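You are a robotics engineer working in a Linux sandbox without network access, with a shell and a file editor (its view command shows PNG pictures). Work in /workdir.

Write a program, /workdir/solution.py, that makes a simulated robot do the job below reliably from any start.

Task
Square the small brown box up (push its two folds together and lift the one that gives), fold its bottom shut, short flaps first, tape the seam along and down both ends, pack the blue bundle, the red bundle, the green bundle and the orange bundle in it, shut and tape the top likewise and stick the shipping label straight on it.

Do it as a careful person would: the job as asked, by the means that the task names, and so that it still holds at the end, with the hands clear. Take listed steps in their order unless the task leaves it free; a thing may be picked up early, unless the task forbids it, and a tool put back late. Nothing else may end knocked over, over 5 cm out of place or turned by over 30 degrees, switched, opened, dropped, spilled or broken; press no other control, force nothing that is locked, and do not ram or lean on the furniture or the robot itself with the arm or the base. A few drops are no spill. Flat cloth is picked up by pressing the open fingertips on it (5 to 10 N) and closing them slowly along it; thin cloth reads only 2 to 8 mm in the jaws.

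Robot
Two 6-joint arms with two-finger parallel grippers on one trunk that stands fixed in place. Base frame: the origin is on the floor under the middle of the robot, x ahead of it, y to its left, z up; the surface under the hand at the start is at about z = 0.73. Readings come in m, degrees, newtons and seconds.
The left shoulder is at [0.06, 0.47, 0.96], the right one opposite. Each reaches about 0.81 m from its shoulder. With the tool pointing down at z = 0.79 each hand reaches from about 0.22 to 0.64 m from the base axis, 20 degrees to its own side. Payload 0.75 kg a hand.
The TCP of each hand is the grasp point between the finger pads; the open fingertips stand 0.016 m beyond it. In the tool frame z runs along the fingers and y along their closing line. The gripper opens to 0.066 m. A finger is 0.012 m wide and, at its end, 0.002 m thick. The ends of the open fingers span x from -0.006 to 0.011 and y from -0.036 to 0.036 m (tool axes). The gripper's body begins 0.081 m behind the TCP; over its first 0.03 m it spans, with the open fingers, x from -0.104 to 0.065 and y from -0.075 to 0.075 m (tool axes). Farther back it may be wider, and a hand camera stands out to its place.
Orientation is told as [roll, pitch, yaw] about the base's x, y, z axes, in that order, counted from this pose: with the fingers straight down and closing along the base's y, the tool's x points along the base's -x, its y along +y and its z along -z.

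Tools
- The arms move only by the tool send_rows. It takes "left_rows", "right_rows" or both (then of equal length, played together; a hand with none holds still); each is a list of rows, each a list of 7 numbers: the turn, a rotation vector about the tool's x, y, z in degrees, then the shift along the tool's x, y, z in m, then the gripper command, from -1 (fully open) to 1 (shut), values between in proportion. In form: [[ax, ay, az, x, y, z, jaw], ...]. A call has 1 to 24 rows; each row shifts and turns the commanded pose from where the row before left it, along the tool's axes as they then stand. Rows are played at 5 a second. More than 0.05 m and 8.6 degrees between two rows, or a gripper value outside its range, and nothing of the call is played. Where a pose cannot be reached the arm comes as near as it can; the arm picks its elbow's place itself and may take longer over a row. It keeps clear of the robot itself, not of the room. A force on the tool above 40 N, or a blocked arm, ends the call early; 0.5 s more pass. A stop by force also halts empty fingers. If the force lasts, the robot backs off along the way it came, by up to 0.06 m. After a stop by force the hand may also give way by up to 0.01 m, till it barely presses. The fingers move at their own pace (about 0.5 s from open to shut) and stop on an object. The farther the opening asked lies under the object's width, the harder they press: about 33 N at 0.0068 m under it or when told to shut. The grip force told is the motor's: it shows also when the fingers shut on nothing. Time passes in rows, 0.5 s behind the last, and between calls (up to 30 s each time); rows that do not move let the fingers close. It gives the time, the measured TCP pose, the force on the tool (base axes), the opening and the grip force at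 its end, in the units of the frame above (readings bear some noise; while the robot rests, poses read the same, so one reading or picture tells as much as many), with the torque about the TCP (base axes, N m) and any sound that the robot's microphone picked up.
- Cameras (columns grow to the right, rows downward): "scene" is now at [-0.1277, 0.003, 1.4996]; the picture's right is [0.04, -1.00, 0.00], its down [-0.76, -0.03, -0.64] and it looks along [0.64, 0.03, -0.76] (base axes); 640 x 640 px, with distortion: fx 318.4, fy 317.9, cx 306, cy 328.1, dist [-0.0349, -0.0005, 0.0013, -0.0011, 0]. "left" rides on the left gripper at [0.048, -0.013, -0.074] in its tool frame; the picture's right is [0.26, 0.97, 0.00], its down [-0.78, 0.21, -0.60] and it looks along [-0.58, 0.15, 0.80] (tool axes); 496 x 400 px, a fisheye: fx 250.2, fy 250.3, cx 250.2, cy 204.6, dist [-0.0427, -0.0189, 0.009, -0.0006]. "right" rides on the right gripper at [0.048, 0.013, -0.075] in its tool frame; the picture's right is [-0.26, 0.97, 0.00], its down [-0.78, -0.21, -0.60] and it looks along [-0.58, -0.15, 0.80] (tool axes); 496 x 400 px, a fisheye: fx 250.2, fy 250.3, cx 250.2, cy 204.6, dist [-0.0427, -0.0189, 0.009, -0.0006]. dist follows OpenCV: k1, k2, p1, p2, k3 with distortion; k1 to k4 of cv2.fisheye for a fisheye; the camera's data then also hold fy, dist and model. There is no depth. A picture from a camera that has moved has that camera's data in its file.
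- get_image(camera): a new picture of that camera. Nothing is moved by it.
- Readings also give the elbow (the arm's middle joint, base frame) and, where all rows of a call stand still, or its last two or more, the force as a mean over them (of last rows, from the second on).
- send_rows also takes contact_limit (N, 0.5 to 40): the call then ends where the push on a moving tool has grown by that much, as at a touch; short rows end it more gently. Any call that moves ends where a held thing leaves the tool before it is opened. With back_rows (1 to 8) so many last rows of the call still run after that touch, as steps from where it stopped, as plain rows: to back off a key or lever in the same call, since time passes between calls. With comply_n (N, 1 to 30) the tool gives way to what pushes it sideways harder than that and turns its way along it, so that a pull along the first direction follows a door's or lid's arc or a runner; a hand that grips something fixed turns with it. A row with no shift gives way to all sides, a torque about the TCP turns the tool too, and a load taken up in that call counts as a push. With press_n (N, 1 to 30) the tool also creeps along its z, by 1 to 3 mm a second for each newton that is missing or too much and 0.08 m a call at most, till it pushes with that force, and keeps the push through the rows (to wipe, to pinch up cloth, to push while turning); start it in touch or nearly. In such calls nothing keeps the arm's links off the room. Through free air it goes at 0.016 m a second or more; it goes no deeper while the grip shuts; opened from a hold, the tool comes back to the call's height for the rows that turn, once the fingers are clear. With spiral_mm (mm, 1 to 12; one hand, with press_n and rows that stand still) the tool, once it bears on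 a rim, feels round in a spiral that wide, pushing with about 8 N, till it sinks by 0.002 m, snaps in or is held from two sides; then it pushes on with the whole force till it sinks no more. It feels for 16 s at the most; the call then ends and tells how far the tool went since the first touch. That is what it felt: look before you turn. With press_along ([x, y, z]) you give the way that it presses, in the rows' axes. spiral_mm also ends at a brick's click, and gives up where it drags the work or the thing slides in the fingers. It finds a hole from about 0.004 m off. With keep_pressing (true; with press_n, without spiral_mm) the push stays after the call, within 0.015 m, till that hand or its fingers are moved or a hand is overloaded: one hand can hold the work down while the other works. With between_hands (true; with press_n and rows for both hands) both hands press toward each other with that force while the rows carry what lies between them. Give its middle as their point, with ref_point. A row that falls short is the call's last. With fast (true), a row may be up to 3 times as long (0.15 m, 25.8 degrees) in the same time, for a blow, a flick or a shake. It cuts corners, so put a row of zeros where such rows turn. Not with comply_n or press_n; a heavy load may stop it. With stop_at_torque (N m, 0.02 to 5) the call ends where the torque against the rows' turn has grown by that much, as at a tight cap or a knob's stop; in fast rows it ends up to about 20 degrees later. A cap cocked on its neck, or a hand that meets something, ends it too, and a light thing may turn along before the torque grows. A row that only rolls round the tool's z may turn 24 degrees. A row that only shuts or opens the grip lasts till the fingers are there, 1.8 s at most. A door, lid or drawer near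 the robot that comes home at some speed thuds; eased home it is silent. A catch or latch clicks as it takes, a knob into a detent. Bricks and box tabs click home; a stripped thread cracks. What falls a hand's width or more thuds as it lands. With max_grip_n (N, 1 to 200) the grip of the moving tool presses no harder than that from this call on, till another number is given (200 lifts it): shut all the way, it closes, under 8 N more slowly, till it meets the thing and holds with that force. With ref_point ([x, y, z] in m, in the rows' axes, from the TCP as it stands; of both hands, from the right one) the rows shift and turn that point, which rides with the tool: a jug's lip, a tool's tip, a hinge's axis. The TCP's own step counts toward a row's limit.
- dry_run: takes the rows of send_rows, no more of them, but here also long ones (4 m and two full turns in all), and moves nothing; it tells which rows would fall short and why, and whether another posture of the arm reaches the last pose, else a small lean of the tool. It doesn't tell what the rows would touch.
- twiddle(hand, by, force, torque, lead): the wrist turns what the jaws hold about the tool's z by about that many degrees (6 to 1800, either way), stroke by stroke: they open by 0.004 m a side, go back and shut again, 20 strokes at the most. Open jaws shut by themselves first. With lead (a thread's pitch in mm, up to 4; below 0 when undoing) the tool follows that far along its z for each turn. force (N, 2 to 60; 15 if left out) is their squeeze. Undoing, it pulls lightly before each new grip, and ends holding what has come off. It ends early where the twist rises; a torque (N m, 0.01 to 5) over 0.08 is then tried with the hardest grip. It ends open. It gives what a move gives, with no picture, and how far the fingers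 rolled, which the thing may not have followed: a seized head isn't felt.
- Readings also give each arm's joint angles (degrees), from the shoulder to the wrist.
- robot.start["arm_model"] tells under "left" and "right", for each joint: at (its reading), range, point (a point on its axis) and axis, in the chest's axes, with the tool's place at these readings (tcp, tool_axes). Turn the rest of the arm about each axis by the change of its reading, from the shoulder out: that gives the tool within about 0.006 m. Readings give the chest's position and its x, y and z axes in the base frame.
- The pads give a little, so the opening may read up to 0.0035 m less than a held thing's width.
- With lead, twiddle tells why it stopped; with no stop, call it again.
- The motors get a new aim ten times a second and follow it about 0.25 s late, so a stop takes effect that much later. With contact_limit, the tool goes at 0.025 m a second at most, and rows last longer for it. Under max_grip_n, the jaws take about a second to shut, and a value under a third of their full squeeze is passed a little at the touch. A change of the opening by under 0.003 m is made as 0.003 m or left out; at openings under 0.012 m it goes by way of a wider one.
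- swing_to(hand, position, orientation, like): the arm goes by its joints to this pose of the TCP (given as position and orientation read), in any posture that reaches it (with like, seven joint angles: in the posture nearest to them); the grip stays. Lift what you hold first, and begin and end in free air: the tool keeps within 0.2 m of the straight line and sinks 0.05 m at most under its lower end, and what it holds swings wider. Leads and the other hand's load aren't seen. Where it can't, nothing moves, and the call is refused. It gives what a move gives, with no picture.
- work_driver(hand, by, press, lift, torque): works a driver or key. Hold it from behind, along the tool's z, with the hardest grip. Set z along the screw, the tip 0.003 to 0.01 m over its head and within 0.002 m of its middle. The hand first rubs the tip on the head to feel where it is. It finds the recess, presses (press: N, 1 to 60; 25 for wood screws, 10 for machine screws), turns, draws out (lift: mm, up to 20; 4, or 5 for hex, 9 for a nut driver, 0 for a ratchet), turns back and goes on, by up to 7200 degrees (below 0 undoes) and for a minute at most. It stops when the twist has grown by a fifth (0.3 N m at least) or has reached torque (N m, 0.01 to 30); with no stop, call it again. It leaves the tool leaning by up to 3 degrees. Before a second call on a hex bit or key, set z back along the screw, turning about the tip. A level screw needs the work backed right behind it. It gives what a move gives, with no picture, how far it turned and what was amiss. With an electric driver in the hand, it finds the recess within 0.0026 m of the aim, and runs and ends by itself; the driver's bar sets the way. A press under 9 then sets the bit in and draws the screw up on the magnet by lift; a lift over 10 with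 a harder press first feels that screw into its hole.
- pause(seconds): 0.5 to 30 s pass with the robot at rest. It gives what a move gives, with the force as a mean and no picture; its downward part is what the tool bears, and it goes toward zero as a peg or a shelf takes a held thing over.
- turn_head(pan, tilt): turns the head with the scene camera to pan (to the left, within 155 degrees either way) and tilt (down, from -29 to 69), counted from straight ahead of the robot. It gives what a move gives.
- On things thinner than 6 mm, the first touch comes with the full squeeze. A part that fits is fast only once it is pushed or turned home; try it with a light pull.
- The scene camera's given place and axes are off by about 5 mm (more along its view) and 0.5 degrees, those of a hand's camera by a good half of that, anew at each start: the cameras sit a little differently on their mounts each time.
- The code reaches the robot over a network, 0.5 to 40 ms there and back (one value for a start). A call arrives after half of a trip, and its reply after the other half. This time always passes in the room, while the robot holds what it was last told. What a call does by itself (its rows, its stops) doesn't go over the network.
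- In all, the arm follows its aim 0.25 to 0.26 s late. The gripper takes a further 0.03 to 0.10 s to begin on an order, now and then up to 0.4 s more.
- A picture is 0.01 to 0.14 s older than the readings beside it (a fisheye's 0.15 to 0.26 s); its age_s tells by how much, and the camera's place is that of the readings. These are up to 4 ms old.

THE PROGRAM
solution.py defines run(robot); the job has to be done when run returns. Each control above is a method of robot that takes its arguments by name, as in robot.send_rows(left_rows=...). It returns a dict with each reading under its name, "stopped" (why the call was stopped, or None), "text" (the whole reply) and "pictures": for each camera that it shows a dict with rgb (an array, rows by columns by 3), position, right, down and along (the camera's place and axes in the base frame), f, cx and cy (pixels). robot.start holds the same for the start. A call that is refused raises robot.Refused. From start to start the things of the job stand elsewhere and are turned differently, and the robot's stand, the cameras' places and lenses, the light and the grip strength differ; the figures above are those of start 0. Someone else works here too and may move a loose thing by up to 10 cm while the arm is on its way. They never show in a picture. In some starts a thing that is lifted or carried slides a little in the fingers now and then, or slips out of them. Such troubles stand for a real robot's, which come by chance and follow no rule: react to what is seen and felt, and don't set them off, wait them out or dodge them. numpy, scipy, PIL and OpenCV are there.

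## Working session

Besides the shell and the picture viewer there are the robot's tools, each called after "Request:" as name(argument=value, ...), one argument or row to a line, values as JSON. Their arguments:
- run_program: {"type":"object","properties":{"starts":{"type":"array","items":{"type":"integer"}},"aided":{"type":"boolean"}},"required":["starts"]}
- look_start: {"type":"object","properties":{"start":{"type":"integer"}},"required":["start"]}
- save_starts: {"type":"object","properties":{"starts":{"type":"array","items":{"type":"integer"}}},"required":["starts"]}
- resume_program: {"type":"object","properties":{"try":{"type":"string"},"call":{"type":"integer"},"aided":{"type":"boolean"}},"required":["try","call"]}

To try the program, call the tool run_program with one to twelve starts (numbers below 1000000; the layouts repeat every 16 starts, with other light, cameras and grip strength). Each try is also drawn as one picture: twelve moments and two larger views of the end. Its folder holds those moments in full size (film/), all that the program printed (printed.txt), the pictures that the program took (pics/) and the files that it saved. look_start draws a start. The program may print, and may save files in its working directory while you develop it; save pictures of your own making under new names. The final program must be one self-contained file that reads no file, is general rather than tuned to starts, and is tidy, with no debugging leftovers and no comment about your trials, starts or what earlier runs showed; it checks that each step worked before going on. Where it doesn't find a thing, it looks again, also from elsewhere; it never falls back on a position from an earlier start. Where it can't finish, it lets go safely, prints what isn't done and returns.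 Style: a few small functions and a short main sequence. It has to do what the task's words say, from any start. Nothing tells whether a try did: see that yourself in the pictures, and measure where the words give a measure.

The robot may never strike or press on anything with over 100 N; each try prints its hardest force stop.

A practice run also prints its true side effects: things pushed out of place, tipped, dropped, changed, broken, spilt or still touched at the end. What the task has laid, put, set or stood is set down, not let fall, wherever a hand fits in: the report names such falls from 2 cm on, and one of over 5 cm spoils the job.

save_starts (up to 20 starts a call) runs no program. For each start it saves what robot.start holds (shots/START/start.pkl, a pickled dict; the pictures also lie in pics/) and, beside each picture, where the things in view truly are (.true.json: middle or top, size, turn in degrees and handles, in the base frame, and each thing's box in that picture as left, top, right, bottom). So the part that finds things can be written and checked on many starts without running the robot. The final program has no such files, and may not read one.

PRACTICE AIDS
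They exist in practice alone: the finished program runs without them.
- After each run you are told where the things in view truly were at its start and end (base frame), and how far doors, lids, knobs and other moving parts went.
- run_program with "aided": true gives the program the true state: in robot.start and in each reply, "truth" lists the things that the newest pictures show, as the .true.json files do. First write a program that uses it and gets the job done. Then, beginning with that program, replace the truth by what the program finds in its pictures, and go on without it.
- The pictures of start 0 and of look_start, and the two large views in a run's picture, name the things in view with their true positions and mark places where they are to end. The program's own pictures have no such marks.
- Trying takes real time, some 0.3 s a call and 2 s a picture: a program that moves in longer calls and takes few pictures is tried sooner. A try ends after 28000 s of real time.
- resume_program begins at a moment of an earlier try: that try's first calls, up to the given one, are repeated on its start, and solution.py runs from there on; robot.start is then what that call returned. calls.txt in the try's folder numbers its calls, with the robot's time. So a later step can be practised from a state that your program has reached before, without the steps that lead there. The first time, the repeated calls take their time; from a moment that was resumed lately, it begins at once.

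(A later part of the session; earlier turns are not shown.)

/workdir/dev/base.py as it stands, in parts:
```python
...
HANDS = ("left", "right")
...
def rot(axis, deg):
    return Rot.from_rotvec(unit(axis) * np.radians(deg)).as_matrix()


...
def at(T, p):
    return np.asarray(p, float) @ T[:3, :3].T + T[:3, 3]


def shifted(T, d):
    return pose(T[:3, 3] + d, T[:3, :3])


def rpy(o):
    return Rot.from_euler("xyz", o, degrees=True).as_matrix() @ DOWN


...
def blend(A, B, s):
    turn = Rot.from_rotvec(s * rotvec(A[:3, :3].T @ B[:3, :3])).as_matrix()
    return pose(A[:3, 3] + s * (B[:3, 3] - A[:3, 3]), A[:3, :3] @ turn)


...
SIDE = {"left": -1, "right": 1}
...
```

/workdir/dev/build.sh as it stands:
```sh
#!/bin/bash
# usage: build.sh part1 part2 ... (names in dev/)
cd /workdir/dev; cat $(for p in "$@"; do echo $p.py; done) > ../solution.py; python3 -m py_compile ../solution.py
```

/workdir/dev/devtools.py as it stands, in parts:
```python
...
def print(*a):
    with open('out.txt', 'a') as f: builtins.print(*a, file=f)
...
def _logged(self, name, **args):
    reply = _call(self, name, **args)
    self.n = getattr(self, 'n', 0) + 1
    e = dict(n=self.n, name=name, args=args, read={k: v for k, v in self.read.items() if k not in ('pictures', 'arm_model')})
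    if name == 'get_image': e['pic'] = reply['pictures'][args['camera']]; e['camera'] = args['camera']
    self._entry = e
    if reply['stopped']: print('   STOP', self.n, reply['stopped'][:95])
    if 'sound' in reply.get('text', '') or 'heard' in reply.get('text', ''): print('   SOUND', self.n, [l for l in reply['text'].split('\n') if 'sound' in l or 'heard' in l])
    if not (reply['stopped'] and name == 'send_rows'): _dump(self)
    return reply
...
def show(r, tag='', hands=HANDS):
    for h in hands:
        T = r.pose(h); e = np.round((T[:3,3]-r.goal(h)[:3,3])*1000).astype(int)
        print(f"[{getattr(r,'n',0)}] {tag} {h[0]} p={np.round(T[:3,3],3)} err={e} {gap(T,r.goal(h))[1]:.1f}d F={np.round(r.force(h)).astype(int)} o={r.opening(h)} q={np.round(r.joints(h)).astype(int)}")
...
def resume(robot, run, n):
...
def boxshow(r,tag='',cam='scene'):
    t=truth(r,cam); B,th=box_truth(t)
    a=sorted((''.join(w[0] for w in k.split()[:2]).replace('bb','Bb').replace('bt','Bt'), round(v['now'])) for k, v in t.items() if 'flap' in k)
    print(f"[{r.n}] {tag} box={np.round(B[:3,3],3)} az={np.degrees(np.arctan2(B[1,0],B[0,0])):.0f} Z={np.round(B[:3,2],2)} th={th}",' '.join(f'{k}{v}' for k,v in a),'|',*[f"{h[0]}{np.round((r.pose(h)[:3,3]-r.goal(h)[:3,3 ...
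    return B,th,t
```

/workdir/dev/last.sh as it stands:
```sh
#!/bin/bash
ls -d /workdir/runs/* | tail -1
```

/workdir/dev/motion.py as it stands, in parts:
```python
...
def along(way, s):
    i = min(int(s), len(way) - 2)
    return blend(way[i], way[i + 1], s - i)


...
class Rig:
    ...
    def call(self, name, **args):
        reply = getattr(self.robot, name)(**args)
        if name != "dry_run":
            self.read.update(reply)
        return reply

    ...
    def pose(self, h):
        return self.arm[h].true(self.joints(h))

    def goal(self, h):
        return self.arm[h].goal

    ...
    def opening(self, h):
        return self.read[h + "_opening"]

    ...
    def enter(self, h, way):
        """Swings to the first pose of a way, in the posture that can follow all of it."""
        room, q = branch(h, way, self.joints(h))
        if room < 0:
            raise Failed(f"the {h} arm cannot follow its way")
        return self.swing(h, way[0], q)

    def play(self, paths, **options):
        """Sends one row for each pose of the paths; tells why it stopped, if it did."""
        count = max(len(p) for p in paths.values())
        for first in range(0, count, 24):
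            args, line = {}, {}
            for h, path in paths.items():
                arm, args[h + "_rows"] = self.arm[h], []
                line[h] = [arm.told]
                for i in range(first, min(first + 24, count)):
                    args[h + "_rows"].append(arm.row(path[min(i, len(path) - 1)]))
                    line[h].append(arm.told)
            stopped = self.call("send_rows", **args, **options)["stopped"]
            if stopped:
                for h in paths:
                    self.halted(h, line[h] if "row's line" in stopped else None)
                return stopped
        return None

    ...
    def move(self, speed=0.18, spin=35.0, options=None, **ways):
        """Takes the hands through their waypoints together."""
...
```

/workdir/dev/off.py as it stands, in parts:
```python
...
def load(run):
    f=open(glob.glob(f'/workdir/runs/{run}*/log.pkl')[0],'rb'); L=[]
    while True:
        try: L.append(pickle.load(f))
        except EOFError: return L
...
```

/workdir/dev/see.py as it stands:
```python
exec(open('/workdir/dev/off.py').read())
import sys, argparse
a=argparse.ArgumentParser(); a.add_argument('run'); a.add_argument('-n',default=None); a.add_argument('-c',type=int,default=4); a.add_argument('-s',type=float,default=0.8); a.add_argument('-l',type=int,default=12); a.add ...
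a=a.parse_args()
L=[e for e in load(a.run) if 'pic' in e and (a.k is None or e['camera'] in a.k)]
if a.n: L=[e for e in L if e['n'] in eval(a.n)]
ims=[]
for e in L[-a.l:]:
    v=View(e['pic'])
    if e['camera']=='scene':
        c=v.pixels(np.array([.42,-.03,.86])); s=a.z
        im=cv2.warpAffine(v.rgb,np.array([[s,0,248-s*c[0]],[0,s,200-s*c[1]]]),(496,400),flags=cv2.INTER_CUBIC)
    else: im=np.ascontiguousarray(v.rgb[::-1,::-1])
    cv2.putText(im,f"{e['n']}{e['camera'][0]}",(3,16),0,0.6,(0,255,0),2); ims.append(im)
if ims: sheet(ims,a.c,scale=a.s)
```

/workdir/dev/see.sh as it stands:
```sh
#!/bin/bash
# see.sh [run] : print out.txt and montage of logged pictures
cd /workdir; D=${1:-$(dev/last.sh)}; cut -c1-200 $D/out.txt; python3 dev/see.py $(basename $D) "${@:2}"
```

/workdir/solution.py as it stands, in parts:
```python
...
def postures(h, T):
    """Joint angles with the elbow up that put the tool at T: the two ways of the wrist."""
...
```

View /tmp/m.png

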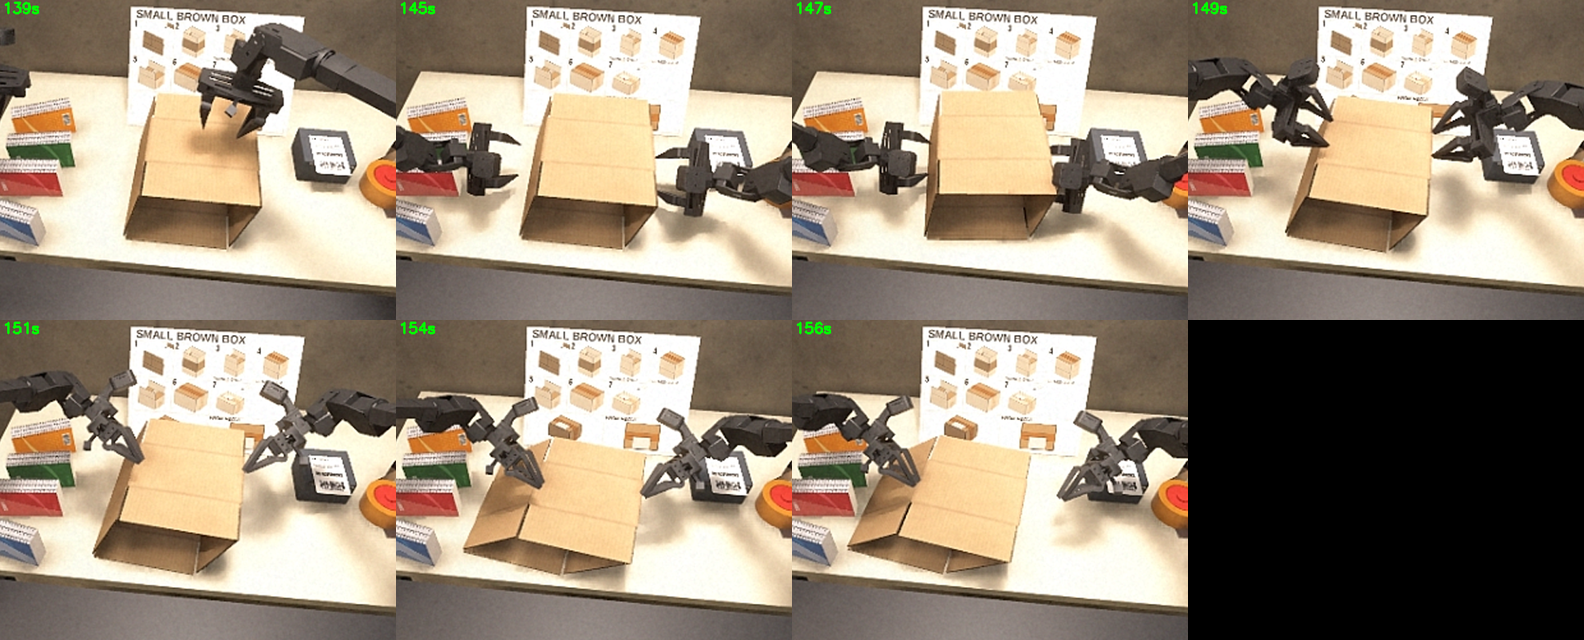

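```bash
cd /workdir; cat dev/off.py | head -40; python3 - <<'E'
exec(open('/workdir/dev/off.py').read())
for e in load('025'):
    if e['n'] in (144,146,148):
        print(e['n'],e['read']['text'][:900]); print(len(e['args'].get('left_rows',[])))
E
ls runs/025_start15/film
```

```text
# offline helpers
for _p in ['base','cam']: exec(open(f'/workdir/dev/{_p}.py').read())
import pickle, glob
from PIL import Image
np.set_printoptions(precision=4, suppress=True, linewidth=200)
def load(run):
    f=open(glob.glob(f'/workdir/runs/{run}*/log.pkl')[0],'rb'); L=[]
    while True:
        try: L.append(pickle.load(f))
        except EOFError: return L
def sheet(ims,cols=3,out='/tmp/m.png',scale=1):
    ims=[Image.fromarray(np.ascontiguousarray(i)) for i in ims]
    ims=[i.resize((int(i.width*scale),int(i.height*scale)),Image.LANCZOS) for i in ims] if scale!=1 else ims
    w=max(i.width for i in ims);h=max(i.height for i in ims)
    W=Image.new('RGB',(w*min(cols,len(ims)),h*((len(ims)+cols-1)//cols)))
    for k,i in enumerate(ims): W.paste(i,((k%cols)*w,(k//cols)*h))
    W.save(out)
def draw(v,segs,im=None,col=(0,255,0),T=None,up=1):
    if im is None: im=cv2.resize(v.rgb,None,fx=up,fy=up,interpolation=cv2.INTER_CUBIC)
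    for a,b in segs:
        px=v.pixels(np.linspace(a,b,20),T)
        cv2.polylines(im,[np.round(((px+0.5)*up-0.5)*16).astype(np.int32)],False,col,1,cv2.LINE_AA,4)
    return im
def flat_segs(c):
    x,y=c
    S=[]
    def rect(x0,x1,y0,y1,z): 
        p=[(x+x0,y+y0,z),(x+x1,y+y0,z),(x+x1,y+y1,z),(x+x0,y+y1,z)]
        S.extend((p[i],p[(i+1)%4]) for i in range(4))
    rect(-.143,.143,-.275,-.055,.743); rect(-.139,.139,-.055,.11,.742)
    S.append(((x-.061,y-.275,.743),(x-.061,y-.055,.743))); S.append(((x+.061,y-.275,.743),(x+.061,y-.055,.743)))
    return S
144 time_s: 118.1
left_position: [0.4352, 0.135, 0.8239]
left_orientation: [57.6, -32.9, -130.8]
left_contact_force: [-4.0, 3.2, 4.0]
left_wrist_torque: [0.14, 0.08, 0.0]
left_opening: 0.066
left_grasp_force: 0.2
left_joint angles: [32.4, 31.6, 0.0, 122.7, -38.3, -41.5, -35.1]
left_elbow: [0.2359, 0.3589, 1.184]
right_position: [0.4332, -0.1776, 0.8242]
right_orientation: [-57.2, -32.7, 129.8]
right_contact_force: [-4.2, -2.9, 4.3]
right_wrist_torque: [-0.16, 0.1, -0.01]
right_opening: 0.066
right_grasp_force: 0.0
right_joint angles: [26.4, 29.4, 0.0, 128.0, -42.7, -44.8, -35.6]
right_elbow: [0.2379, -0.381, 1.1918]
left joints allow a turn about the tool's z of: [140.0, -210.0]
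right joints allow a turn about the tool's z of: [210.0, -140.0]
chest position: [-0.0001, -0.0001, 0.96]
chest axes: [[1.0, 0.0, 0.0], [0.0, 1.0, 0.0], [0.0, 0.0, 1.0]]
head pan, tilt: [5.6, 48.8]
5
146 time_s: 119.9
left_position: [0.4443, 0.1034, 0.8207]
left_orientation: [56.7, -32.4, -128.8]
left_contact_force: [-4.6, 11.4, 4.8]
left_wrist_torque: [0.1, 0.02, -0.23]
left_opening: 0.066
left_grasp_force: 0.0
left_joint angles: [36.6, 33.9, 0.0, 117.0, -33.4, -36.3, -35.3]
left_elbow: [0.2336, 0.3409, 1.1758]
right_position: [0.4423, -0.1475, 0.8198]
right_orientation: [-56.8, -32.7, 127.6]
right_contact_force: [-4.9, -10.1, 3.3]
right_wrist_torque: [0.09, -0.01, 0.14]
right_opening: 0.066
right_grasp_force: 0.1
right_joint angles: [31.3, 31.7, 0.0, 123.4, -35.9, -41.0, -36.4]
right_elbow: [0.2381, -0.362, 1.1839]
left joints allow a turn about the tool's z of: [140.0, -210.0]
right joints allow a turn about the tool's z of: [210.0, -140.0]
chest position: [-0.0001, -0.0001, 0.96]
chest axes: [[1.0, 0.0, 0.0], [0.0, 1.0, 0.0], [0.0, 0.0, 1.0]]
head pan, tilt: [5.6, 48.8]
6
148 time_s: 122.9
left_position: [0.4205, 0.0914, 0.9277]
left_orientation: [0.4, -50.2, -90.6]
left_contact_force: [-6.8, 3.9, 0.4]
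left_wrist_torque: [-0.06, -0.05, 0.02]
left_opening: 0.066
left_grasp_force: 0.0
left_joint angles: [32.0, 22.6, 0.0, 99.3, -116.8, -46.8, 80.4]
left_elbow: [0.2039, 0.38, 1.2141]
right_position: [0.4197, -0.1327, 0.9279]
right_orientation: [-0.6, -49.9, 90.0]
right_contact_force: [-6.4, -3.0, 0.9]
right_wrist_torque: [0.06, -0.09, -0.07]
right_opening: 0.066
right_grasp_force: 0.0
right_joint angles: [27.3, 19.0, 0.0, 105.0, -116.4, -48.9, 76.0]
right_elbow: [0.1971, -0.3989, 1.224]
left joints allow a turn about the tool's z of: [250.0, -90.0]
right joints allow a turn about the tool's z of: [100.0, -250.0]
chest position: [-0.0001, -0.0001, 0.96]
chest axes: [[1.0, 0.0, 0.0], [0.0, 1.0, 0.0], [0.0, 0.0, 1.0]]
head pan, tilt: [5.6, 48.8]
12
00_107s.png
01_107s.png
02_107s.png
03_113s.png
04_118s.png
05_120s.png
06_120s.png
07_123s.png
08_125s.png
09_127s.png
10_129s.png
11_129s.png
```

View /workdir/runs/025_start15/film.png

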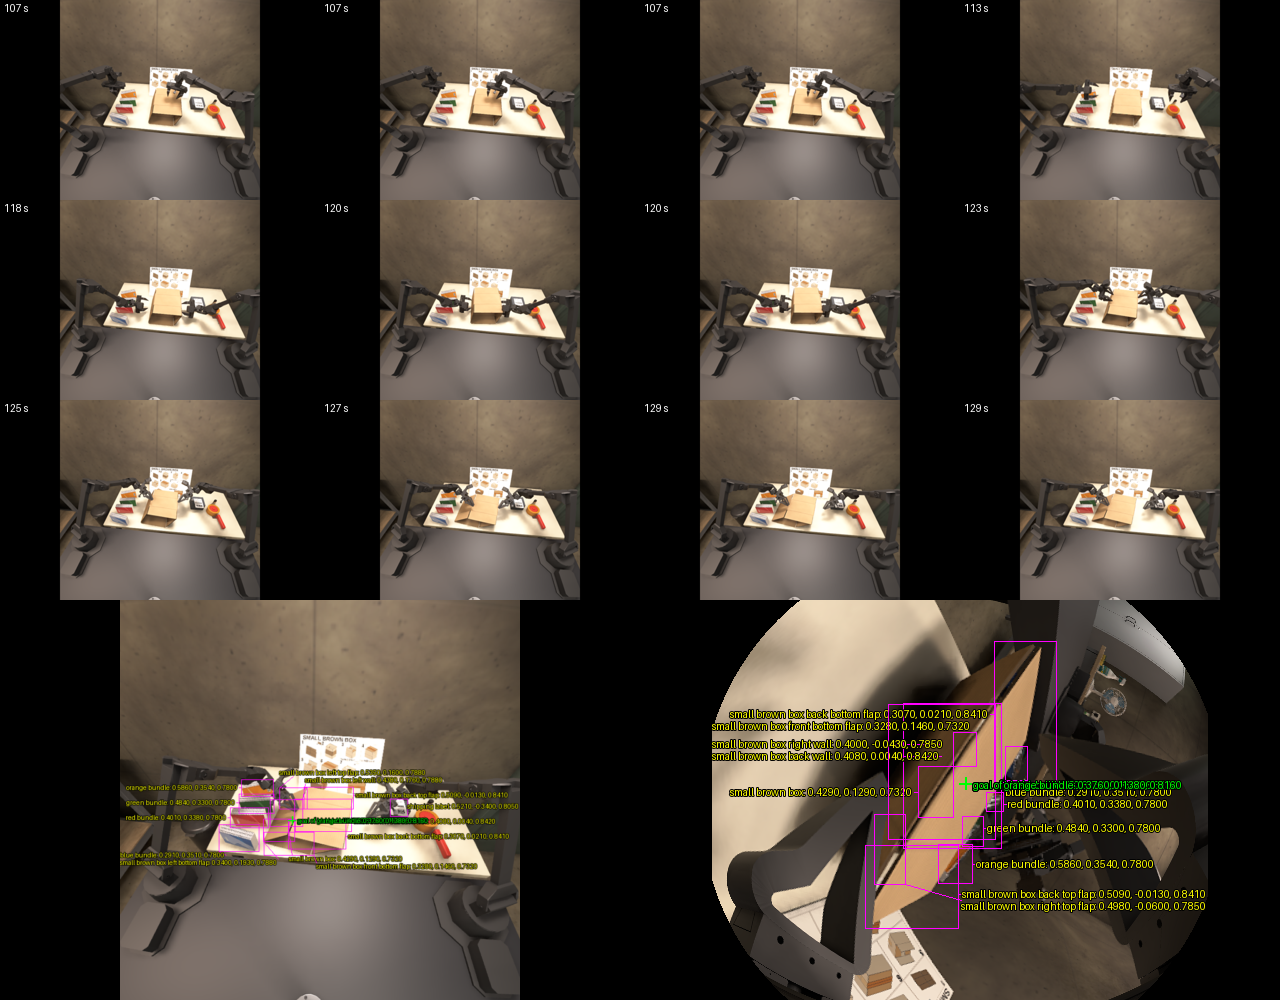

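```bash
cd /workdir
cat >> dev/devtools.py <<'E'
def carry(r,B0,way,grips,**k):
    dense=[along([B0]+way,s) for s in np.linspace(0,len(way),8*len(way)+1)[1:]]
    return r.move(**{h:[T@G for T in dense] for h,G in grips.items()},**k)
E
cat > dev/e12.py <<'E'
def run(robot):
    r = resume(robot,'015',138)
    B,th,t=boxshow(r)
    for h in HANDS: r.arm[h].jaw=-1
    R=rot(X,25)@np.column_stack([-Y,X,Z])
    G={h:pose([-SIDE[h]*0.11175,0,-0.139+0.018],R) for h in HANDS}
    both=lambda B,back=0: {h:B@G[h]@pose([0,0,-back]) for h in HANDS}
    M=pose([0.35,-0.03,0.89],np.column_stack([Y,X,-Z]))
    E=pose([0.37,-0.05,0.873],rot(Z,45)@np.column_stack([Y,X,-Z]))
    way=[shifted(B,[0,0,0.03]),shifted(blend(B,M,0.5),[0,0,0.05]),M]
    r.move(right=shifted(r.goal('right'),[0,-0.12,0.03]))
    for h in HANDS:
        r.enter(h,[shifted(both(B,0.06)[h],[0,-0.03*SIDE[h],0.12])]+[both(T)[h] for T in [B]+way+[E]]); show(r,'',[h])
    r.move(**both(B,0.06)); boxshow(r,'near')
    r.move(speed=0.06,**both(B)); boxshow(r,'in')
    for h in HANDS: r.arm[h].jaw=1
    r.play({h:[r.goal(h)]*3 for h in HANDS}); show(r); boxshow(r,'pinched')
    carry(r,B,way[:2],G,speed=0.1); boxshow(r,'half'); carry(r,way[1],way[2:],G,speed=0.1); boxshow(r,'up')
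    carry(r,M,[shifted(E,[0,0,0.012])],G,speed=0.1); boxshow(r,'turned'); carry(r,shifted(E,[0,0,0.012]),[E],G,speed=0.04); boxshow(r,'down'); show(r)
    for h in HANDS: r.arm[h].jaw=0
    r.play({h:[r.goal(h)]*3 for h in HANDS}); boxshow(r,'open')
E
dev/build.sh base motion box devtools e12; python3 dev/fake.py 015 138 | tail; cat /tmp/fake/out.txt
```

```text
[139]  box=[ 0.441 -0.022  0.816] az=89 Z=[ 1.   -0.01  0.  ] th=76.9 Bb0 Bt0 fb0 lb0 lt0 rb0 rt0 | l[ 5 -2  5] r[0 3 6]
[141]  l p=[0.266 0.12  0.965] err=[-1 -2  3] 0.8d F=[ 1 -1 -1] o=0.0 q=[ 86  12 119 -74  71 127]Traceback (most recent call last):
  File "/workdir/dev/fake.py", line 50, in <module>
    f=Fake(); G['run'](f); print('dry ok: calls',f.calls,'time',round(f.t))
              ~~~~~~~~^^^
  File "/workdir/solution.py", line 433, in run
    r.enter(h,[shifted(both(B,0.06)[h],[0,-0.03*SIDE[h],0.12])]+[both(T)[h] for T in [B]+way+[E]]); show(r,'',[h])
    ~~~~~~~^^^^^^^^^^^^^^^^^^^^^^^^^^^^^^^^^^^^^^^^^^^^^^^^^^^^^^^^^^^^^^^^^^^^^^^^^^^^^^^^^^^^^^^
  File "/workdir/solution.py", line 233, in enter
    raise Failed(f"the {h} arm cannot follow its way")
<run_path>.Failed: the right arm cannot follow its way
```

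```bash
cd /workdir; cat > /tmp/a.py <<'E'
import runpy,os,numpy as np
os.chdir('/tmp/fake'); globals().update(runpy.run_path('/workdir/solution.py'))
import builtins; print=builtins.print
B=pose([0.441,-0.022,0.816],np.column_stack([Y,Z,X]))
M=pose([0.35,-0.03,0.89],np.column_stack([Y,X,-Z]))
R=rot(X,25)@np.column_stack([-Y,X,Z])
G={h:pose([-SIDE[h]*0.11175,0,-0.139+0.018],R) for h in HANDS}
print((B@G['left']))
for h in HANDS:
    for T in [B,shifted(blend(B,M,0.5),[0,0,0.05]),M]+[pose([x,y,0.885],rot(Z,yaw)@np.column_stack([Y,X,-Z])) for x,y,yaw in [(.37,-.05,45),(.35,-.08,45),(.35,-.05,30)]]: print(h,(T@G[h])[:3,3],[np.round(q) for q in postures(h,T@G[h])])
E
python3 /tmp/a.py
```

```text
[[-0.4226  0.      0.9063  0.32  ]
 [ 0.      1.      0.      0.0897]
 [-0.9063  0.     -0.4226  0.816 ]
 [ 0.      0.      0.      1.    ]]
left [0.32   0.0897 0.816 ] [array([ 78.,  38., 110., -86.,  63., 145.]), array([ 78.,  38., 110.,  94., -63., -35.])]
left [0.3099 0.0858 0.9886] [array([ 65.,  14.,  87., -19.,  71.,  70.]), array([  65.,   14.,   87.,  161.,  -71., -110.])]
left [0.35   0.0818 1.011 ] [array([ 46.,  41.,  40.,  20., 115.,  52.]), array([  46.,   41.,   40., -160., -115., -128.])]
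left [0.291 0.029 1.006] [array([53., 25., 69., 25., 83., 95.]), array([  53.,   25.,   69., -155.,  -83.,  -85.])]
left [ 0.271 -0.001  1.006] [array([ 57.,  28.,  64.,  25.,  83., 100.]), array([  57.,   28.,   64., -155.,  -83.,  -80.])]
left [0.2941 0.0468 1.006 ] [array([51., 27., 65., 25., 92., 81.]), array([  51.,   27.,   65., -155.,  -92.,  -99.])]
right [ 0.32   -0.1338  0.816 ] [array([ 77.,  35., 121., -91.,  62., 152.]), array([ 77.,  35., 121.,  89., -62., -28.])]
right [ 0.3099 -0.1378  0.9886] [array([ 61.,   6.,  99., -19.,  67.,  68.]), array([  61.,    6.,   99.,  161.,  -67., -112.])]
right [ 0.35   -0.1417  1.011 ] [array([ 41.,  29.,  61.,  17., 108.,  44.]), array([  41.,   29.,   61., -163., -108., -136.])]
right [ 0.449 -0.129  1.006] []
right [ 0.429 -0.159  1.006] []
right [ 0.4059 -0.1468  1.006 ] [array([ 41.,  49.,  26.,   6., 129.,  14.]), array([  41.,   49.,   26., -174., -129., -166.])]
```

```bash
cd /workdir; sed -i 's/E=pose(\[0.37,-0.05,0.873\],rot(Z,45)/E=pose([0.34,-0.02,0.873],rot(Z,0)/; s/M=pose(\[0.35,-0.03,0.89\]/M=pose([0.34,-0.02,0.89]/' dev/e12.py; dev/build.sh base motion box devtools e12; python3 dev/fake.py 015 138 | tail
```

```text
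dry ok: calls 20 time 16
```

Request:
resume_program(
  try="015_start15",
  call=138,
  aided=true,
)

```text
start 15: the program ran to its end; ended at 124 s after 20 calls; force stops 0; side effects: none; picture: runs/026_start15/film.png
truly, at the start (base frame, m): small brown box middle [0.446, 0.022, 0.732], turned -90.0 degrees; blue bundle middle [0.291, 0.351, 0.78], turned -101.0 degrees; small brown box inside top [0.391, 0.022, 0.816], turned -90.0 degrees; red bundle middle [0.411, 0.281, 0.78], turned -86.0 degrees; green bundle middle [0.484, 0.33, 0.78], turned -79.0 degrees; orange bundle middle [0.586, 0.354, 0.78], turned 112.0 degrees; shipping label middle [0.521, -0.34, 0.805], turned -90.0 degrees; small brown box left bottom flap middle [0.347, 0.05, 0.739], turned to 0.0 degrees (shut 90.0, open 0.0); small brown box front bottom flap middle [0.343, 0.022, 0.732], turned to 0.0 degrees (shut 90.0, open 0.0); small brown box left wall middle [0.446, 0.05, 0.739], turned to 2.0 degrees (shut 90.0, open 0.0); small brown box back bottom flap middle [0.343, -0.142, 0.741], turned to 0.0 degrees (shut 90.0, open 0.0); small brown box back wall middle [0.446, -0.142, 0.741], turned to 178.0 degrees (shut 90.0, open 0.0); small brown box left top flap middle [0.545, 0.05, 0.739], turned to 0.0 degrees (shut 90.0, open 0.0); small brown box front top flap middle [0.549, 0.022, 0.732], turned to 0.0 degrees (shut 90.0, open 0.0); small brown box back top flap middle [0.549, -0.142, 0.741], turned to 0.0 degrees (shut 90.0, open 0.0); leaflet middle [0.735, -0.06, 0.863], turned -90.0 degrees
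truly, at the end (base frame, m): small brown box middle [0.442, -0.003, 0.732], turned -90.0 degrees; blue bundle middle [0.291, 0.351, 0.78], turned -101.0 degrees; red bundle middle [0.401, 0.338, 0.78], turned -85.0 degrees; green bundle middle [0.484, 0.33, 0.78], turned -79.0 degrees; orange bundle middle [0.586, 0.354, 0.78], turned 112.0 degrees; shipping label middle [0.521, -0.34, 0.805], turned -90.0 degrees; small brown box back bottom flap middle [0.339, -0.04, 0.896], turned to 0.0 degrees (shut 90.0, open 0.0); small brown box right bottom flap middle [0.342, -0.133, 0.813], turned to -0.0 degrees (shut 90.0, open 0.0); small brown box back wall middle [0.441, -0.041, 0.896], turned to 103.1 degrees (shut 90.0, open 0.0); small brown box left bottom flap middle [0.344, 0.091, 0.814], turned to 0.0 degrees (shut 90.0, open 0.0); small brown box right wall middle [0.44, -0.134, 0.814], turned to 76.9 degrees (shut 90.0, open 0.0); small brown box left wall middle [0.442, 0.09, 0.814], turned to 76.9 degrees (shut 90.0, open 0.0); small brown box back top flap middle [0.544, -0.041, 0.896], turned to 0.0 degrees (shut 90.0, open 0.0); small brown box front bottom flap middle [0.339, -0.003, 0.732], turned to 0.0 degrees (shut 90.0, open 0.0); small brown box right top flap middle [0.539, -0.135, 0.813], turned to -0.0 degrees (shut 90.0, open 0.0); small brown box left top flap middle [0.541, 0.089, 0.814], turned to 0.0 degrees (shut 90.0, open 0.0)
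truly, parts that move: small brown box left bottom flap turns from 90 (shut) to 0 (open) degrees: 0 at the start, 0 to 0 on the way, 0 at the end; small brown box front bottom flap turns from 90 (shut) to 0 (open) degrees: 0 at the start, 0 to 0 on the way, 0 at the end; small brown box left wall turns from 90 (shut) to 0 (open) degrees: 2 at the start, 2 to 76.9 on the way, 76.9 at the end; small brown box back bottom flap turns from 90 (shut) to 0 (open) degrees: 0 at the start, 0 to 0 on the way, 0 at the end; small brown box back wall turns from 90 (shut) to 0 (open) degrees: 178 at the start, 103.1 to 178 on the way, 103.1 at the end; small brown box left top flap turns from 90 (shut) to 0 (open) degrees: 0 at the start, 0 to 0 on the way, 0 at the end; small brown box front top flap turns from 90 (shut) to 0 (open) degrees: 0 at the start, 0 to 0 on the way, 0 at the end; small brown box back top flap turns from 90 (shut) to 0 (open) degrees: 0 at the start, 0 to 0 on the way, 0 at the end
```

```bash
cd /workdir; dev/see.sh
```

```text
[139]  box=[ 0.441 -0.022  0.816] az=89 Z=[ 1.   -0.01  0.  ] th=76.9 Bb0 Bt0 fb0 lb0 lt0 rb0 rt0 | l[ 5 -2  4] r[0 2 7]
[141]  l p=[0.267 0.121 0.961] err=[0 0 0] 0.1d F=[ 1 -1  3] o=0.0 q=[ 86  12 119 -73  71 127]
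[142]  r p=[ 0.266 -0.162  0.961] err=[1 0 0] 0.3d F=[ 0  6 -1] o=0.066 q=[ 85   6 127 -74  71 130]
[144] near box=[ 0.441 -0.022  0.816] az=89 Z=[ 1.   -0.01  0.  ] th=76.9 Bb0 Bt0 fb0 lb0 lt0 rb0 rt0 | l[-1  3 15] r[ 0 -5 16]
[146] in box=[ 0.441 -0.022  0.816] az=89 Z=[ 1.   -0.01  0.  ] th=76.9 Bb0 Bt0 fb0 lb0 lt0 rb0 rt0 | l[-56   3  40] r[-54  -2  41]
[147]  l p=[0.265 0.093 0.855] err=[-56   2  40] 0.4d F=[0 4 2] o=0.0 q=[ 86  31 115 -79  67 143]
[147]  r p=[ 0.266 -0.135  0.856] err=[-54  -2  40] 0.4d F=[-2 -6  2] o=0.0 q=[ 86  27 124 -80  67 148]
[148] pinched box=[ 0.441 -0.022  0.816] az=89 Z=[ 1.   -0.01  0.  ] th=76.9 Bb0 Bt0 fb0 lb0 lt0 rb0 rt0 | l[-56   2  40] r[-54  -2  40]
[150] half box=[ 0.441 -0.022  0.816] az=89 Z=[ 1.   -0.01  0.  ] th=76.9 Bb0 Bt0 fb0 lb0 lt0 rb0 rt0 | l[-58   2  39] r[-55  -1  41]
[152] up box=[ 0.441 -0.022  0.816] az=89 Z=[ 1.   -0.01  0.  ] th=76.9 Bb0 Bt0 fb0 lb0 lt0 rb0 rt0 | l[-58   4  40] r[-55  -3  41]
[154] turned box=[ 0.441 -0.022  0.816] az=89 Z=[ 1.   -0.01  0.  ] th=76.9 Bb0 Bt0 fb0 lb0 lt0 rb0 rt0 | l[-58   2  39] r[-55  -2  40]
[156] down box=[ 0.441 -0.022  0.816] az=89 Z=[ 1.   -0.01  0.  ] th=76.9 Bb0 Bt0 fb0 lb0 lt0 rb0 rt0 | l[-57   3  43] r[-55  -2  39]
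[156]  l p=[0.283 0.095 1.037] err=[-57   3  43] 0.2d F=[ 6 -8  4] o=0.0 q=[ 51  26  61  20 108  54]
[156]  r p=[ 0.285 -0.133  1.033] err=[-55  -2  39] 0.5d F=[2 3 3] o=0.0 q=[ 47  20  72  19 106  49]
[158] open box=[ 0.441 -0.022  0.816] az=89 Z=[ 1.   -0.01  0.  ] th=76.9 Bb0 Bt0 fb0 lb0 lt0 rb0 rt0 | l[-56   3  42] r[-55  -2  39]
```

View /tmp/m.png

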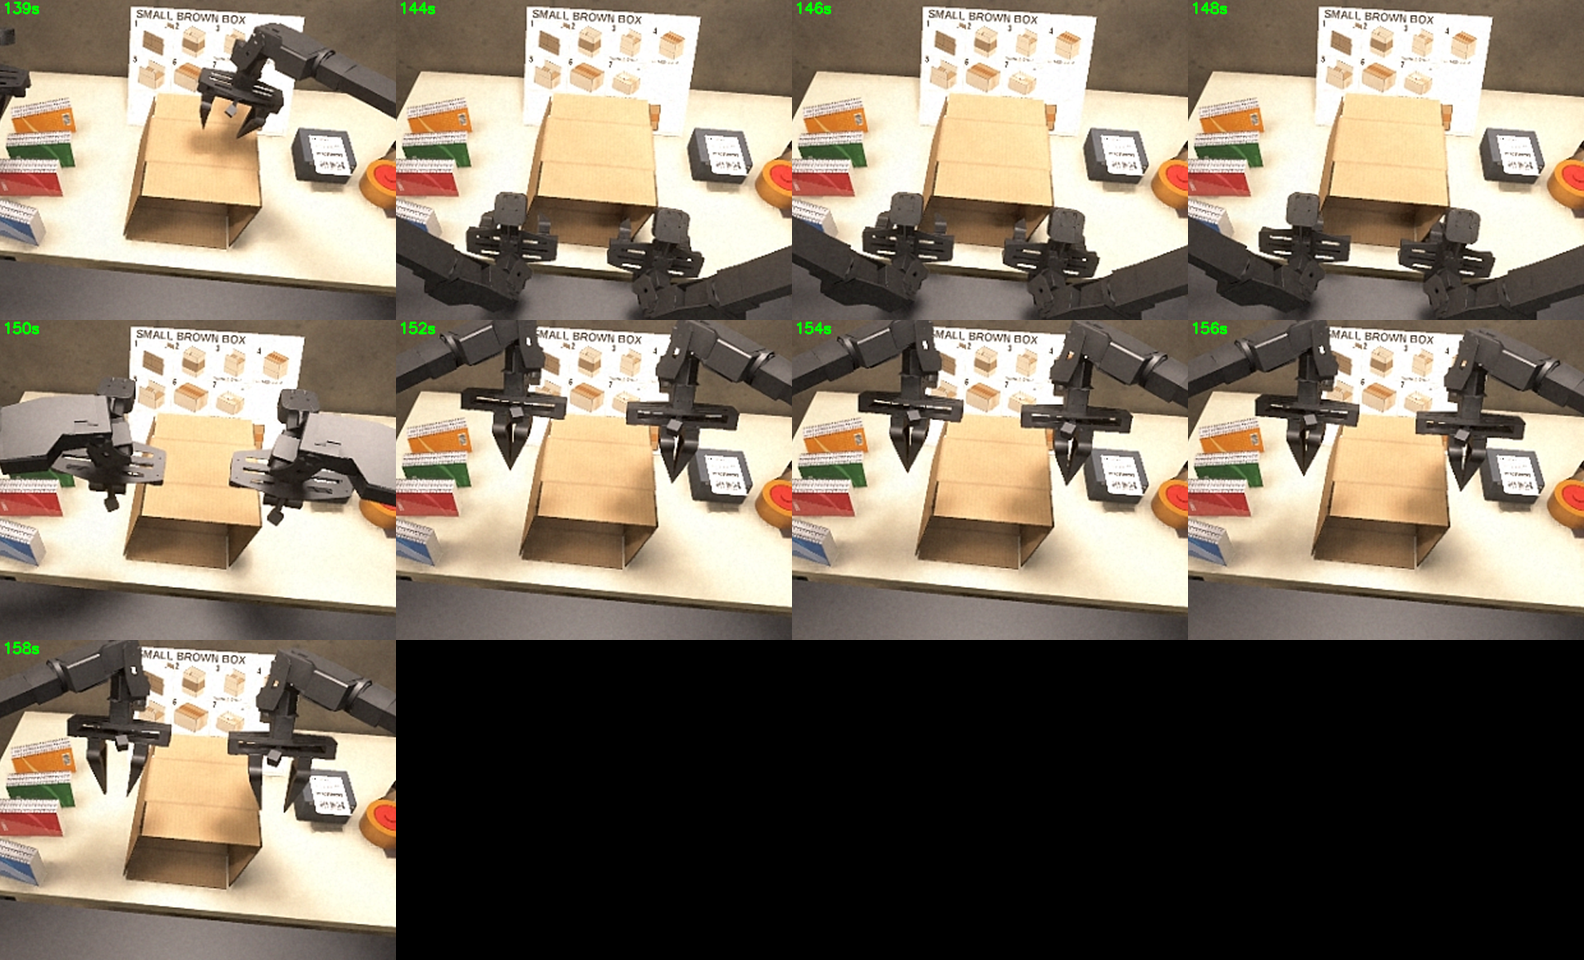

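```bash
cd /workdir; python3 - <<'E'
exec(open('/workdir/dev/off.py').read())
for e in load('026'):
    if e['n'] in (143,145):
        print(e['n'],[l for l in e['read']['text'].split('\n') if not l.startswith(('left_','right_','chest','head'))], [k for k in e['read']], len(e['args']['left_rows']))
E
```

```text
143 ['time_s: 114.1', "left hand out of reach, approached as far as the arm can: row 4 (row 4: the arm would meet the robot's body; short by 0.014 m and 0.0 degrees)", "right hand out of reach, approached as far as the arm can: row 4 (row 4: the arm would meet the robot's body; short by 0.016 m and 0.0 degrees)", "left joints allow a turn about the tool's z of: [0.0, -30.0]", "right joints allow a turn about the tool's z of: [20.0, 0.0]"] ['stopped', 'text', 'time_s', 'left_position', 'left_orientation', 'left_contact_force', 'left_wrist_torque', 'left_opening', 'left_grasp_force', 'left_joint angles', 'left_elbow', 'right_position', 'right_orientation', 'right_contact_force', 'right_wrist_torque', 'right_opening', 'right_grasp_force', 'right_joint angles', 'right_elbow', 'chest position', 'chest axes', 'head pan, tilt', 'truth', "left joints allow a turn about the tool's z of", "right joints allow a turn about the tool's z of", 'taken', 'the left wrist leant on something, up to 4 N', 'the left wrist leant on something, up to 6 N', 'left_mean force', 'right_mean force', 'left hand out of reach, approached as far as the arm can', 'right hand out of reach, approached as far as the arm can'] 4
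145 ['time_s: 114.9', "left hand out of reach, approached as far as the arm can: row 1 (row 1: the arm would meet the robot's body; short by 0.014 m and 1.0 degrees)", "right hand out of reach, approached as far as the arm can: row 1 (row 1: the arm would meet the robot's body; short by 0.01 m and 0.0 degrees)", "left joints allow a turn about the tool's z of: [0.0, -30.0]", "right joints allow a turn about the tool's z of: [20.0, 0.0]"] ['stopped', 'text', 'time_s', 'left_position', 'left_orientation', 'left_contact_force', 'left_wrist_torque', 'left_opening', 'left_grasp_force', 'left_joint angles', 'left_elbow', 'right_position', 'right_orientation', 'right_contact_force', 'right_wrist_torque', 'right_opening', 'right_grasp_force', 'right_joint angles', 'right_elbow', 'chest position', 'chest axes', 'head pan, tilt', 'truth', "left joints allow a turn about the tool's z of", "right joints allow a turn about the tool's z of", 'taken', 'the left wrist leant on something, up to 4 N', 'the left wrist leant on something, up to 6 N', 'left_mean force', 'right_mean force', 'left hand out of reach, approached as far as the arm can', 'right hand out of reach, approached as far as the arm can'] 6
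```

```bash
cd /workdir
python3 - <<'E'
s=open('dev/motion.py').read()
s=s.replace('''            stopped = self.call("send_rows", **args, **options)["stopped"]
''','''            reply = self.call("send_rows", **args, **options)
            stopped = reply["stopped"] or ("out of reach" if "out of reach" in reply["text"] else None)
''')
open('dev/motion.py','w').write(s)
s=open('dev/devtools.py').read()
s=s.replace('''    if not (reply['stopped'] and name''','''    for l in reply.get('text', '').split('\\n'):
        if 'out of reach' in l or 'leant' in l or 'left the' in l or 'slid' in l: print('   NOTE', self.n, l.replace('approached as far as the arm can','')[:150])
    if not ((reply['stopped'] or 'out of reach' in reply['text']) and name''')
open('dev/devtools.py','w').write(s)
E
cat > dev/e12.py <<'E'
def run(robot):
    r = resume(robot,'015',138)
    B,th,t=boxshow(r)
    for h in HANDS: r.arm[h].jaw=-1
    def both(p,pitch,back=0):
        return {h:pose(np.array(p)+[0,-SIDE[h]*0.11175,0],rpy([0,pitch-90,0]))@pose([0,0,-back]) for h in HANDS}
    p=at(B,[0,0,-0.139+0.016])
    r.move(right=shifted(r.goal('right'),[0,-0.12,0.03]))
    for h in HANDS:
        r.enter(h,[both(p+[-0.04,0,0.12],45)[h],both(p,45)[h]]); show(r,'',[h])
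    r.move(**both(p,45,0.06)); boxshow(r,'near')
    r.move(speed=0.06,**both(p,45)); boxshow(r,'in')
    for h in HANDS: r.arm[h].jaw=1
    r.play({h:[r.goal(h)]*6 for h in HANDS},max_grip_n=4); show(r); boxshow(r,'pinched')
    for q,pitch in [([.34,-.02,.90],60),([.36,-.02,.97],75),([.37,-.02,1.02],85),([.37,-.02,.996],85)]:
        r.move(speed=0.08,**both(q,pitch)); boxshow(r,str(pitch)); print(r.read['left_grasp_force'],r.read['right_grasp_force'],r.opening('left'),r.opening('right'))
    for h in HANDS: r.arm[h].jaw=0
    r.play({h:[r.goal(h)]*3 for h in HANDS}); boxshow(r,'open')
E
dev/build.sh base motion box devtools e12; python3 dev/fake.py 015 138 | tail
```

```text
dry ok: calls 20 time 16
```

Request:
resume_program(
  try="015_start15",
  call=138,
  aided=true,
)

```text
start 15: the program ran to its end; ended at 127 s after 20 calls; force stops 0; side effects: ship back bottom is still touched; picture: runs/027_start15/film.png
truly, at the start (base frame, m): small brown box middle [0.446, 0.022, 0.732], turned -90.0 degrees; blue bundle middle [0.291, 0.351, 0.78], turned -101.0 degrees; small brown box inside top [0.391, 0.022, 0.816], turned -90.0 degrees; red bundle middle [0.411, 0.281, 0.78], turned -86.0 degrees; green bundle middle [0.484, 0.33, 0.78], turned -79.0 degrees; orange bundle middle [0.586, 0.354, 0.78], turned 112.0 degrees; shipping label middle [0.521, -0.34, 0.805], turned -90.0 degrees; small brown box left bottom flap middle [0.347, 0.05, 0.739], turned to 0.0 degrees (shut 90.0, open 0.0); small brown box front bottom flap middle [0.343, 0.022, 0.732], turned to 0.0 degrees (shut 90.0, open 0.0); small brown box left wall middle [0.446, 0.05, 0.739], turned to 2.0 degrees (shut 90.0, open 0.0); small brown box back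 bottom flap middle [0.343, -0.142, 0.741], turned to 0.0 degrees (shut 90.0, open 0.0); small brown box back wall middle [0.446, -0.142, 0.741], turned to 178.0 degrees (shut 90.0, open 0.0); small brown box left top flap middle [0.545, 0.05, 0.739], turned to 0.0 degrees (shut 90.0, open 0.0); small brown box front top flap middle [0.549, 0.022, 0.732], turned to 0.0 degrees (shut 90.0, open 0.0); small brown box back top flap middle [0.549, -0.142, 0.741], turned to 0.0 degrees (shut 90.0, open 0.0); leaflet middle [0.735, -0.06, 0.863], turned -90.0 degrees
truly, at the end (base frame, m): small brown box middle [0.359, -0.013, 0.84], turned -89.0 degrees; blue bundle middle [0.291, 0.351, 0.78], turned -101.0 degrees; small brown box inside top [0.39, -0.012, 0.935], turned -89.0 degrees; red bundle middle [0.401, 0.338, 0.78], turned -85.0 degrees; green bundle middle [0.484, 0.33, 0.78], turned -79.0 degrees; orange bundle middle [0.586, 0.354, 0.78], turned 112.0 degrees; shipping label middle [0.521, -0.34, 0.805], turned -90.0 degrees; small brown box right bottom flap middle [0.362, -0.137, 0.969], turned to -1.5 degrees (shut 90.0, open 0.0); small brown box left bottom flap middle [0.36, 0.089, 0.97], turned to -1.2 degrees (shut 90.0, open 0.0); small brown box back bottom flap middle [0.424, -0.034, 1.025], turned to -0.6 degrees (shut 90.0, open 0.0); small brown box right wall middle [0.425, -0.135, 0.893], turned to 82.2 degrees (shut 90.0, open 0.0); small brown box left wall middle [0.422, 0.089, 0.893], turned to 82.2 degrees (shut 90.0, open 0.0); small brown box front bottom flap middle [0.295, -0.014, 0.92], turned to 1.1 degrees (shut 90.0, open 0.0); small brown box back wall middle [0.489, -0.033, 0.945], turned to 97.8 degrees (shut 90.0, open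 0.0); small brown box right top flap middle [0.487, -0.134, 0.816], turned to -0.0 degrees (shut 90.0, open 0.0); small brown box left top flap middle [0.485, 0.089, 0.816], turned to 0.0 degrees (shut 90.0, open 0.0)
truly, parts that move: small brown box left bottom flap turns from 90 (shut) to 0 (open) degrees: 0 at the start, -3.8 to 0 on the way, -1.2 at the end; small brown box front bottom flap turns from 90 (shut) to 0 (open) degrees: 0 at the start, 0 to 2.5 on the way, 1.1 at the end; small brown box left wall turns from 90 (shut) to 0 (open) degrees: 2 at the start, 2 to 86.4 on the way, 82.2 at the end; small brown box back bottom flap turns from 90 (shut) to 0 (open) degrees: 0 at the start, -0.6 to 0 on the way, -0.6 at the end; small brown box back wall turns from 90 (shut) to 0 (open) degrees: 178 at the start, 93.6 to 178 on the way, 97.8 at the end; small brown box left top flap turns from 90 (shut) to 0 (open) degrees: 0 at the start, 0 to 0 on the way, 0 at the end; small brown box front top flap turns from 90 (shut) to 0 (open) degrees: 0 at the start, 0 to 0 on the way, 0 at the end; small brown box back top flap turns from 90 (shut) to 0 (open) degrees: 0 at the start, 0 to 0.1 on the way, 0.1 at the end
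```

```bash
cd /workdir; dev/see.sh "" -l 8 -s 0.7
```

```text
[139]  box=[ 0.441 -0.022  0.816] az=89 Z=[ 1.   -0.01  0.  ] th=76.9 Bb0 Bt0 fb0 lb0 lt0 rb0 rt0 | l[ 5 -2  4] r[0 2 7]
[141]  l p=[0.278 0.09  0.937] err=[-1 -1  1] 0.4d F=[0 1 3] o=0.0 q=[ 79  14 107 -52  61 106]
[142]  r p=[ 0.279 -0.132  0.936] err=[0 0 0] 0.2d F=[1 7 0] o=0.066 q=[ 77   8 117 -54  58 109]
[144] near box=[ 0.458 -0.016  0.816] az=90 Z=[ 1.    0.01 -0.  ] th=70.2 Bb0 fb1 lb0 lt0 rb-2 rt0 | l[-2  0  0] r[ 0  0 -1]
[146] in box=[ 0.458 -0.016  0.816] az=90 Z=[ 1.    0.01 -0.  ] th=70.2 Bb0 fb1 lb0 lt0 rb-2 rt0 | l[0 1 1] r[0 0 1]
   STOP 147 stopped in row 1 (right hand): the held thing left the tool; the commanded pose is now the meas
   NOTE 147 stopped in row 1 (right hand): the held thing left the tool; the commanded pose is now the measured one
[147]  l p=[0.319 0.09  0.816] err=[0 0 0] 0.0d F=[ 1 -1  0] o=0.0037 q=[ 73  31 110 -67  47 124]
[147]  r p=[ 0.319 -0.129  0.817] err=[0 0 0] 0.0d F=[-1  0  1] o=0.0032 q=[ 71  26 119 -72  44 130]
[148] pinched box=[ 0.458 -0.019  0.819] az=90 Z=[ 1.   -0.    0.04] th=84.8 Bb0 Bt0 fb2 lb-2 lt0 rb-1 rt0 | l[0 0 0] r[0 0 0]
[150] 60 box=[ 0.464 -0.021  0.859] az=89 Z=[ 0.94 -0.01 -0.33] th=86.4 Bb0 fb1 lb-2 lt0 rb-1 rt0 | l[-1 -5  8] r[-3  4  8]
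4.6 4.8 0.0037 0.0036
[152] 75 box=[ 0.456 -0.02   0.889] az=90 Z=[ 0.77  0.01 -0.64] th=86.4 Bb0 fb1 lb-4 lt0 rb-1 rt0 | l[-3 -4  9] r[-2  2  7]
4.6 5.8 0.0037 0.0037
[154] 85 box=[ 0.438 -0.018  0.916] az=90 Z=[ 0.56  0.01 -0.83] th=86.4 Bb0 fb1 lb-4 lt0 rb-1 rt0 | l[-3 -2  8] r[-3  3  7]
3.9 4.9 0.0036 0.0037
[156] 85 box=[ 0.438 -0.019  0.892] az=90 Z=[ 0.55  0.   -0.84] th=85.3 Bb0 fb1 lb-3 lt0 rb-2 rt0 | l[-2 -3  9] r[-2  3 10]
3.9 5.4 0.0037 0.0037
[158] open box=[ 0.424 -0.023  0.893] az=91 Z=[ 0.63  0.01 -0.78] th=82.2 Bb-1 fb1 lb-1 lt0 rb-2 rt0 | l[-1  0  8] r[ 0 -1  7]
```

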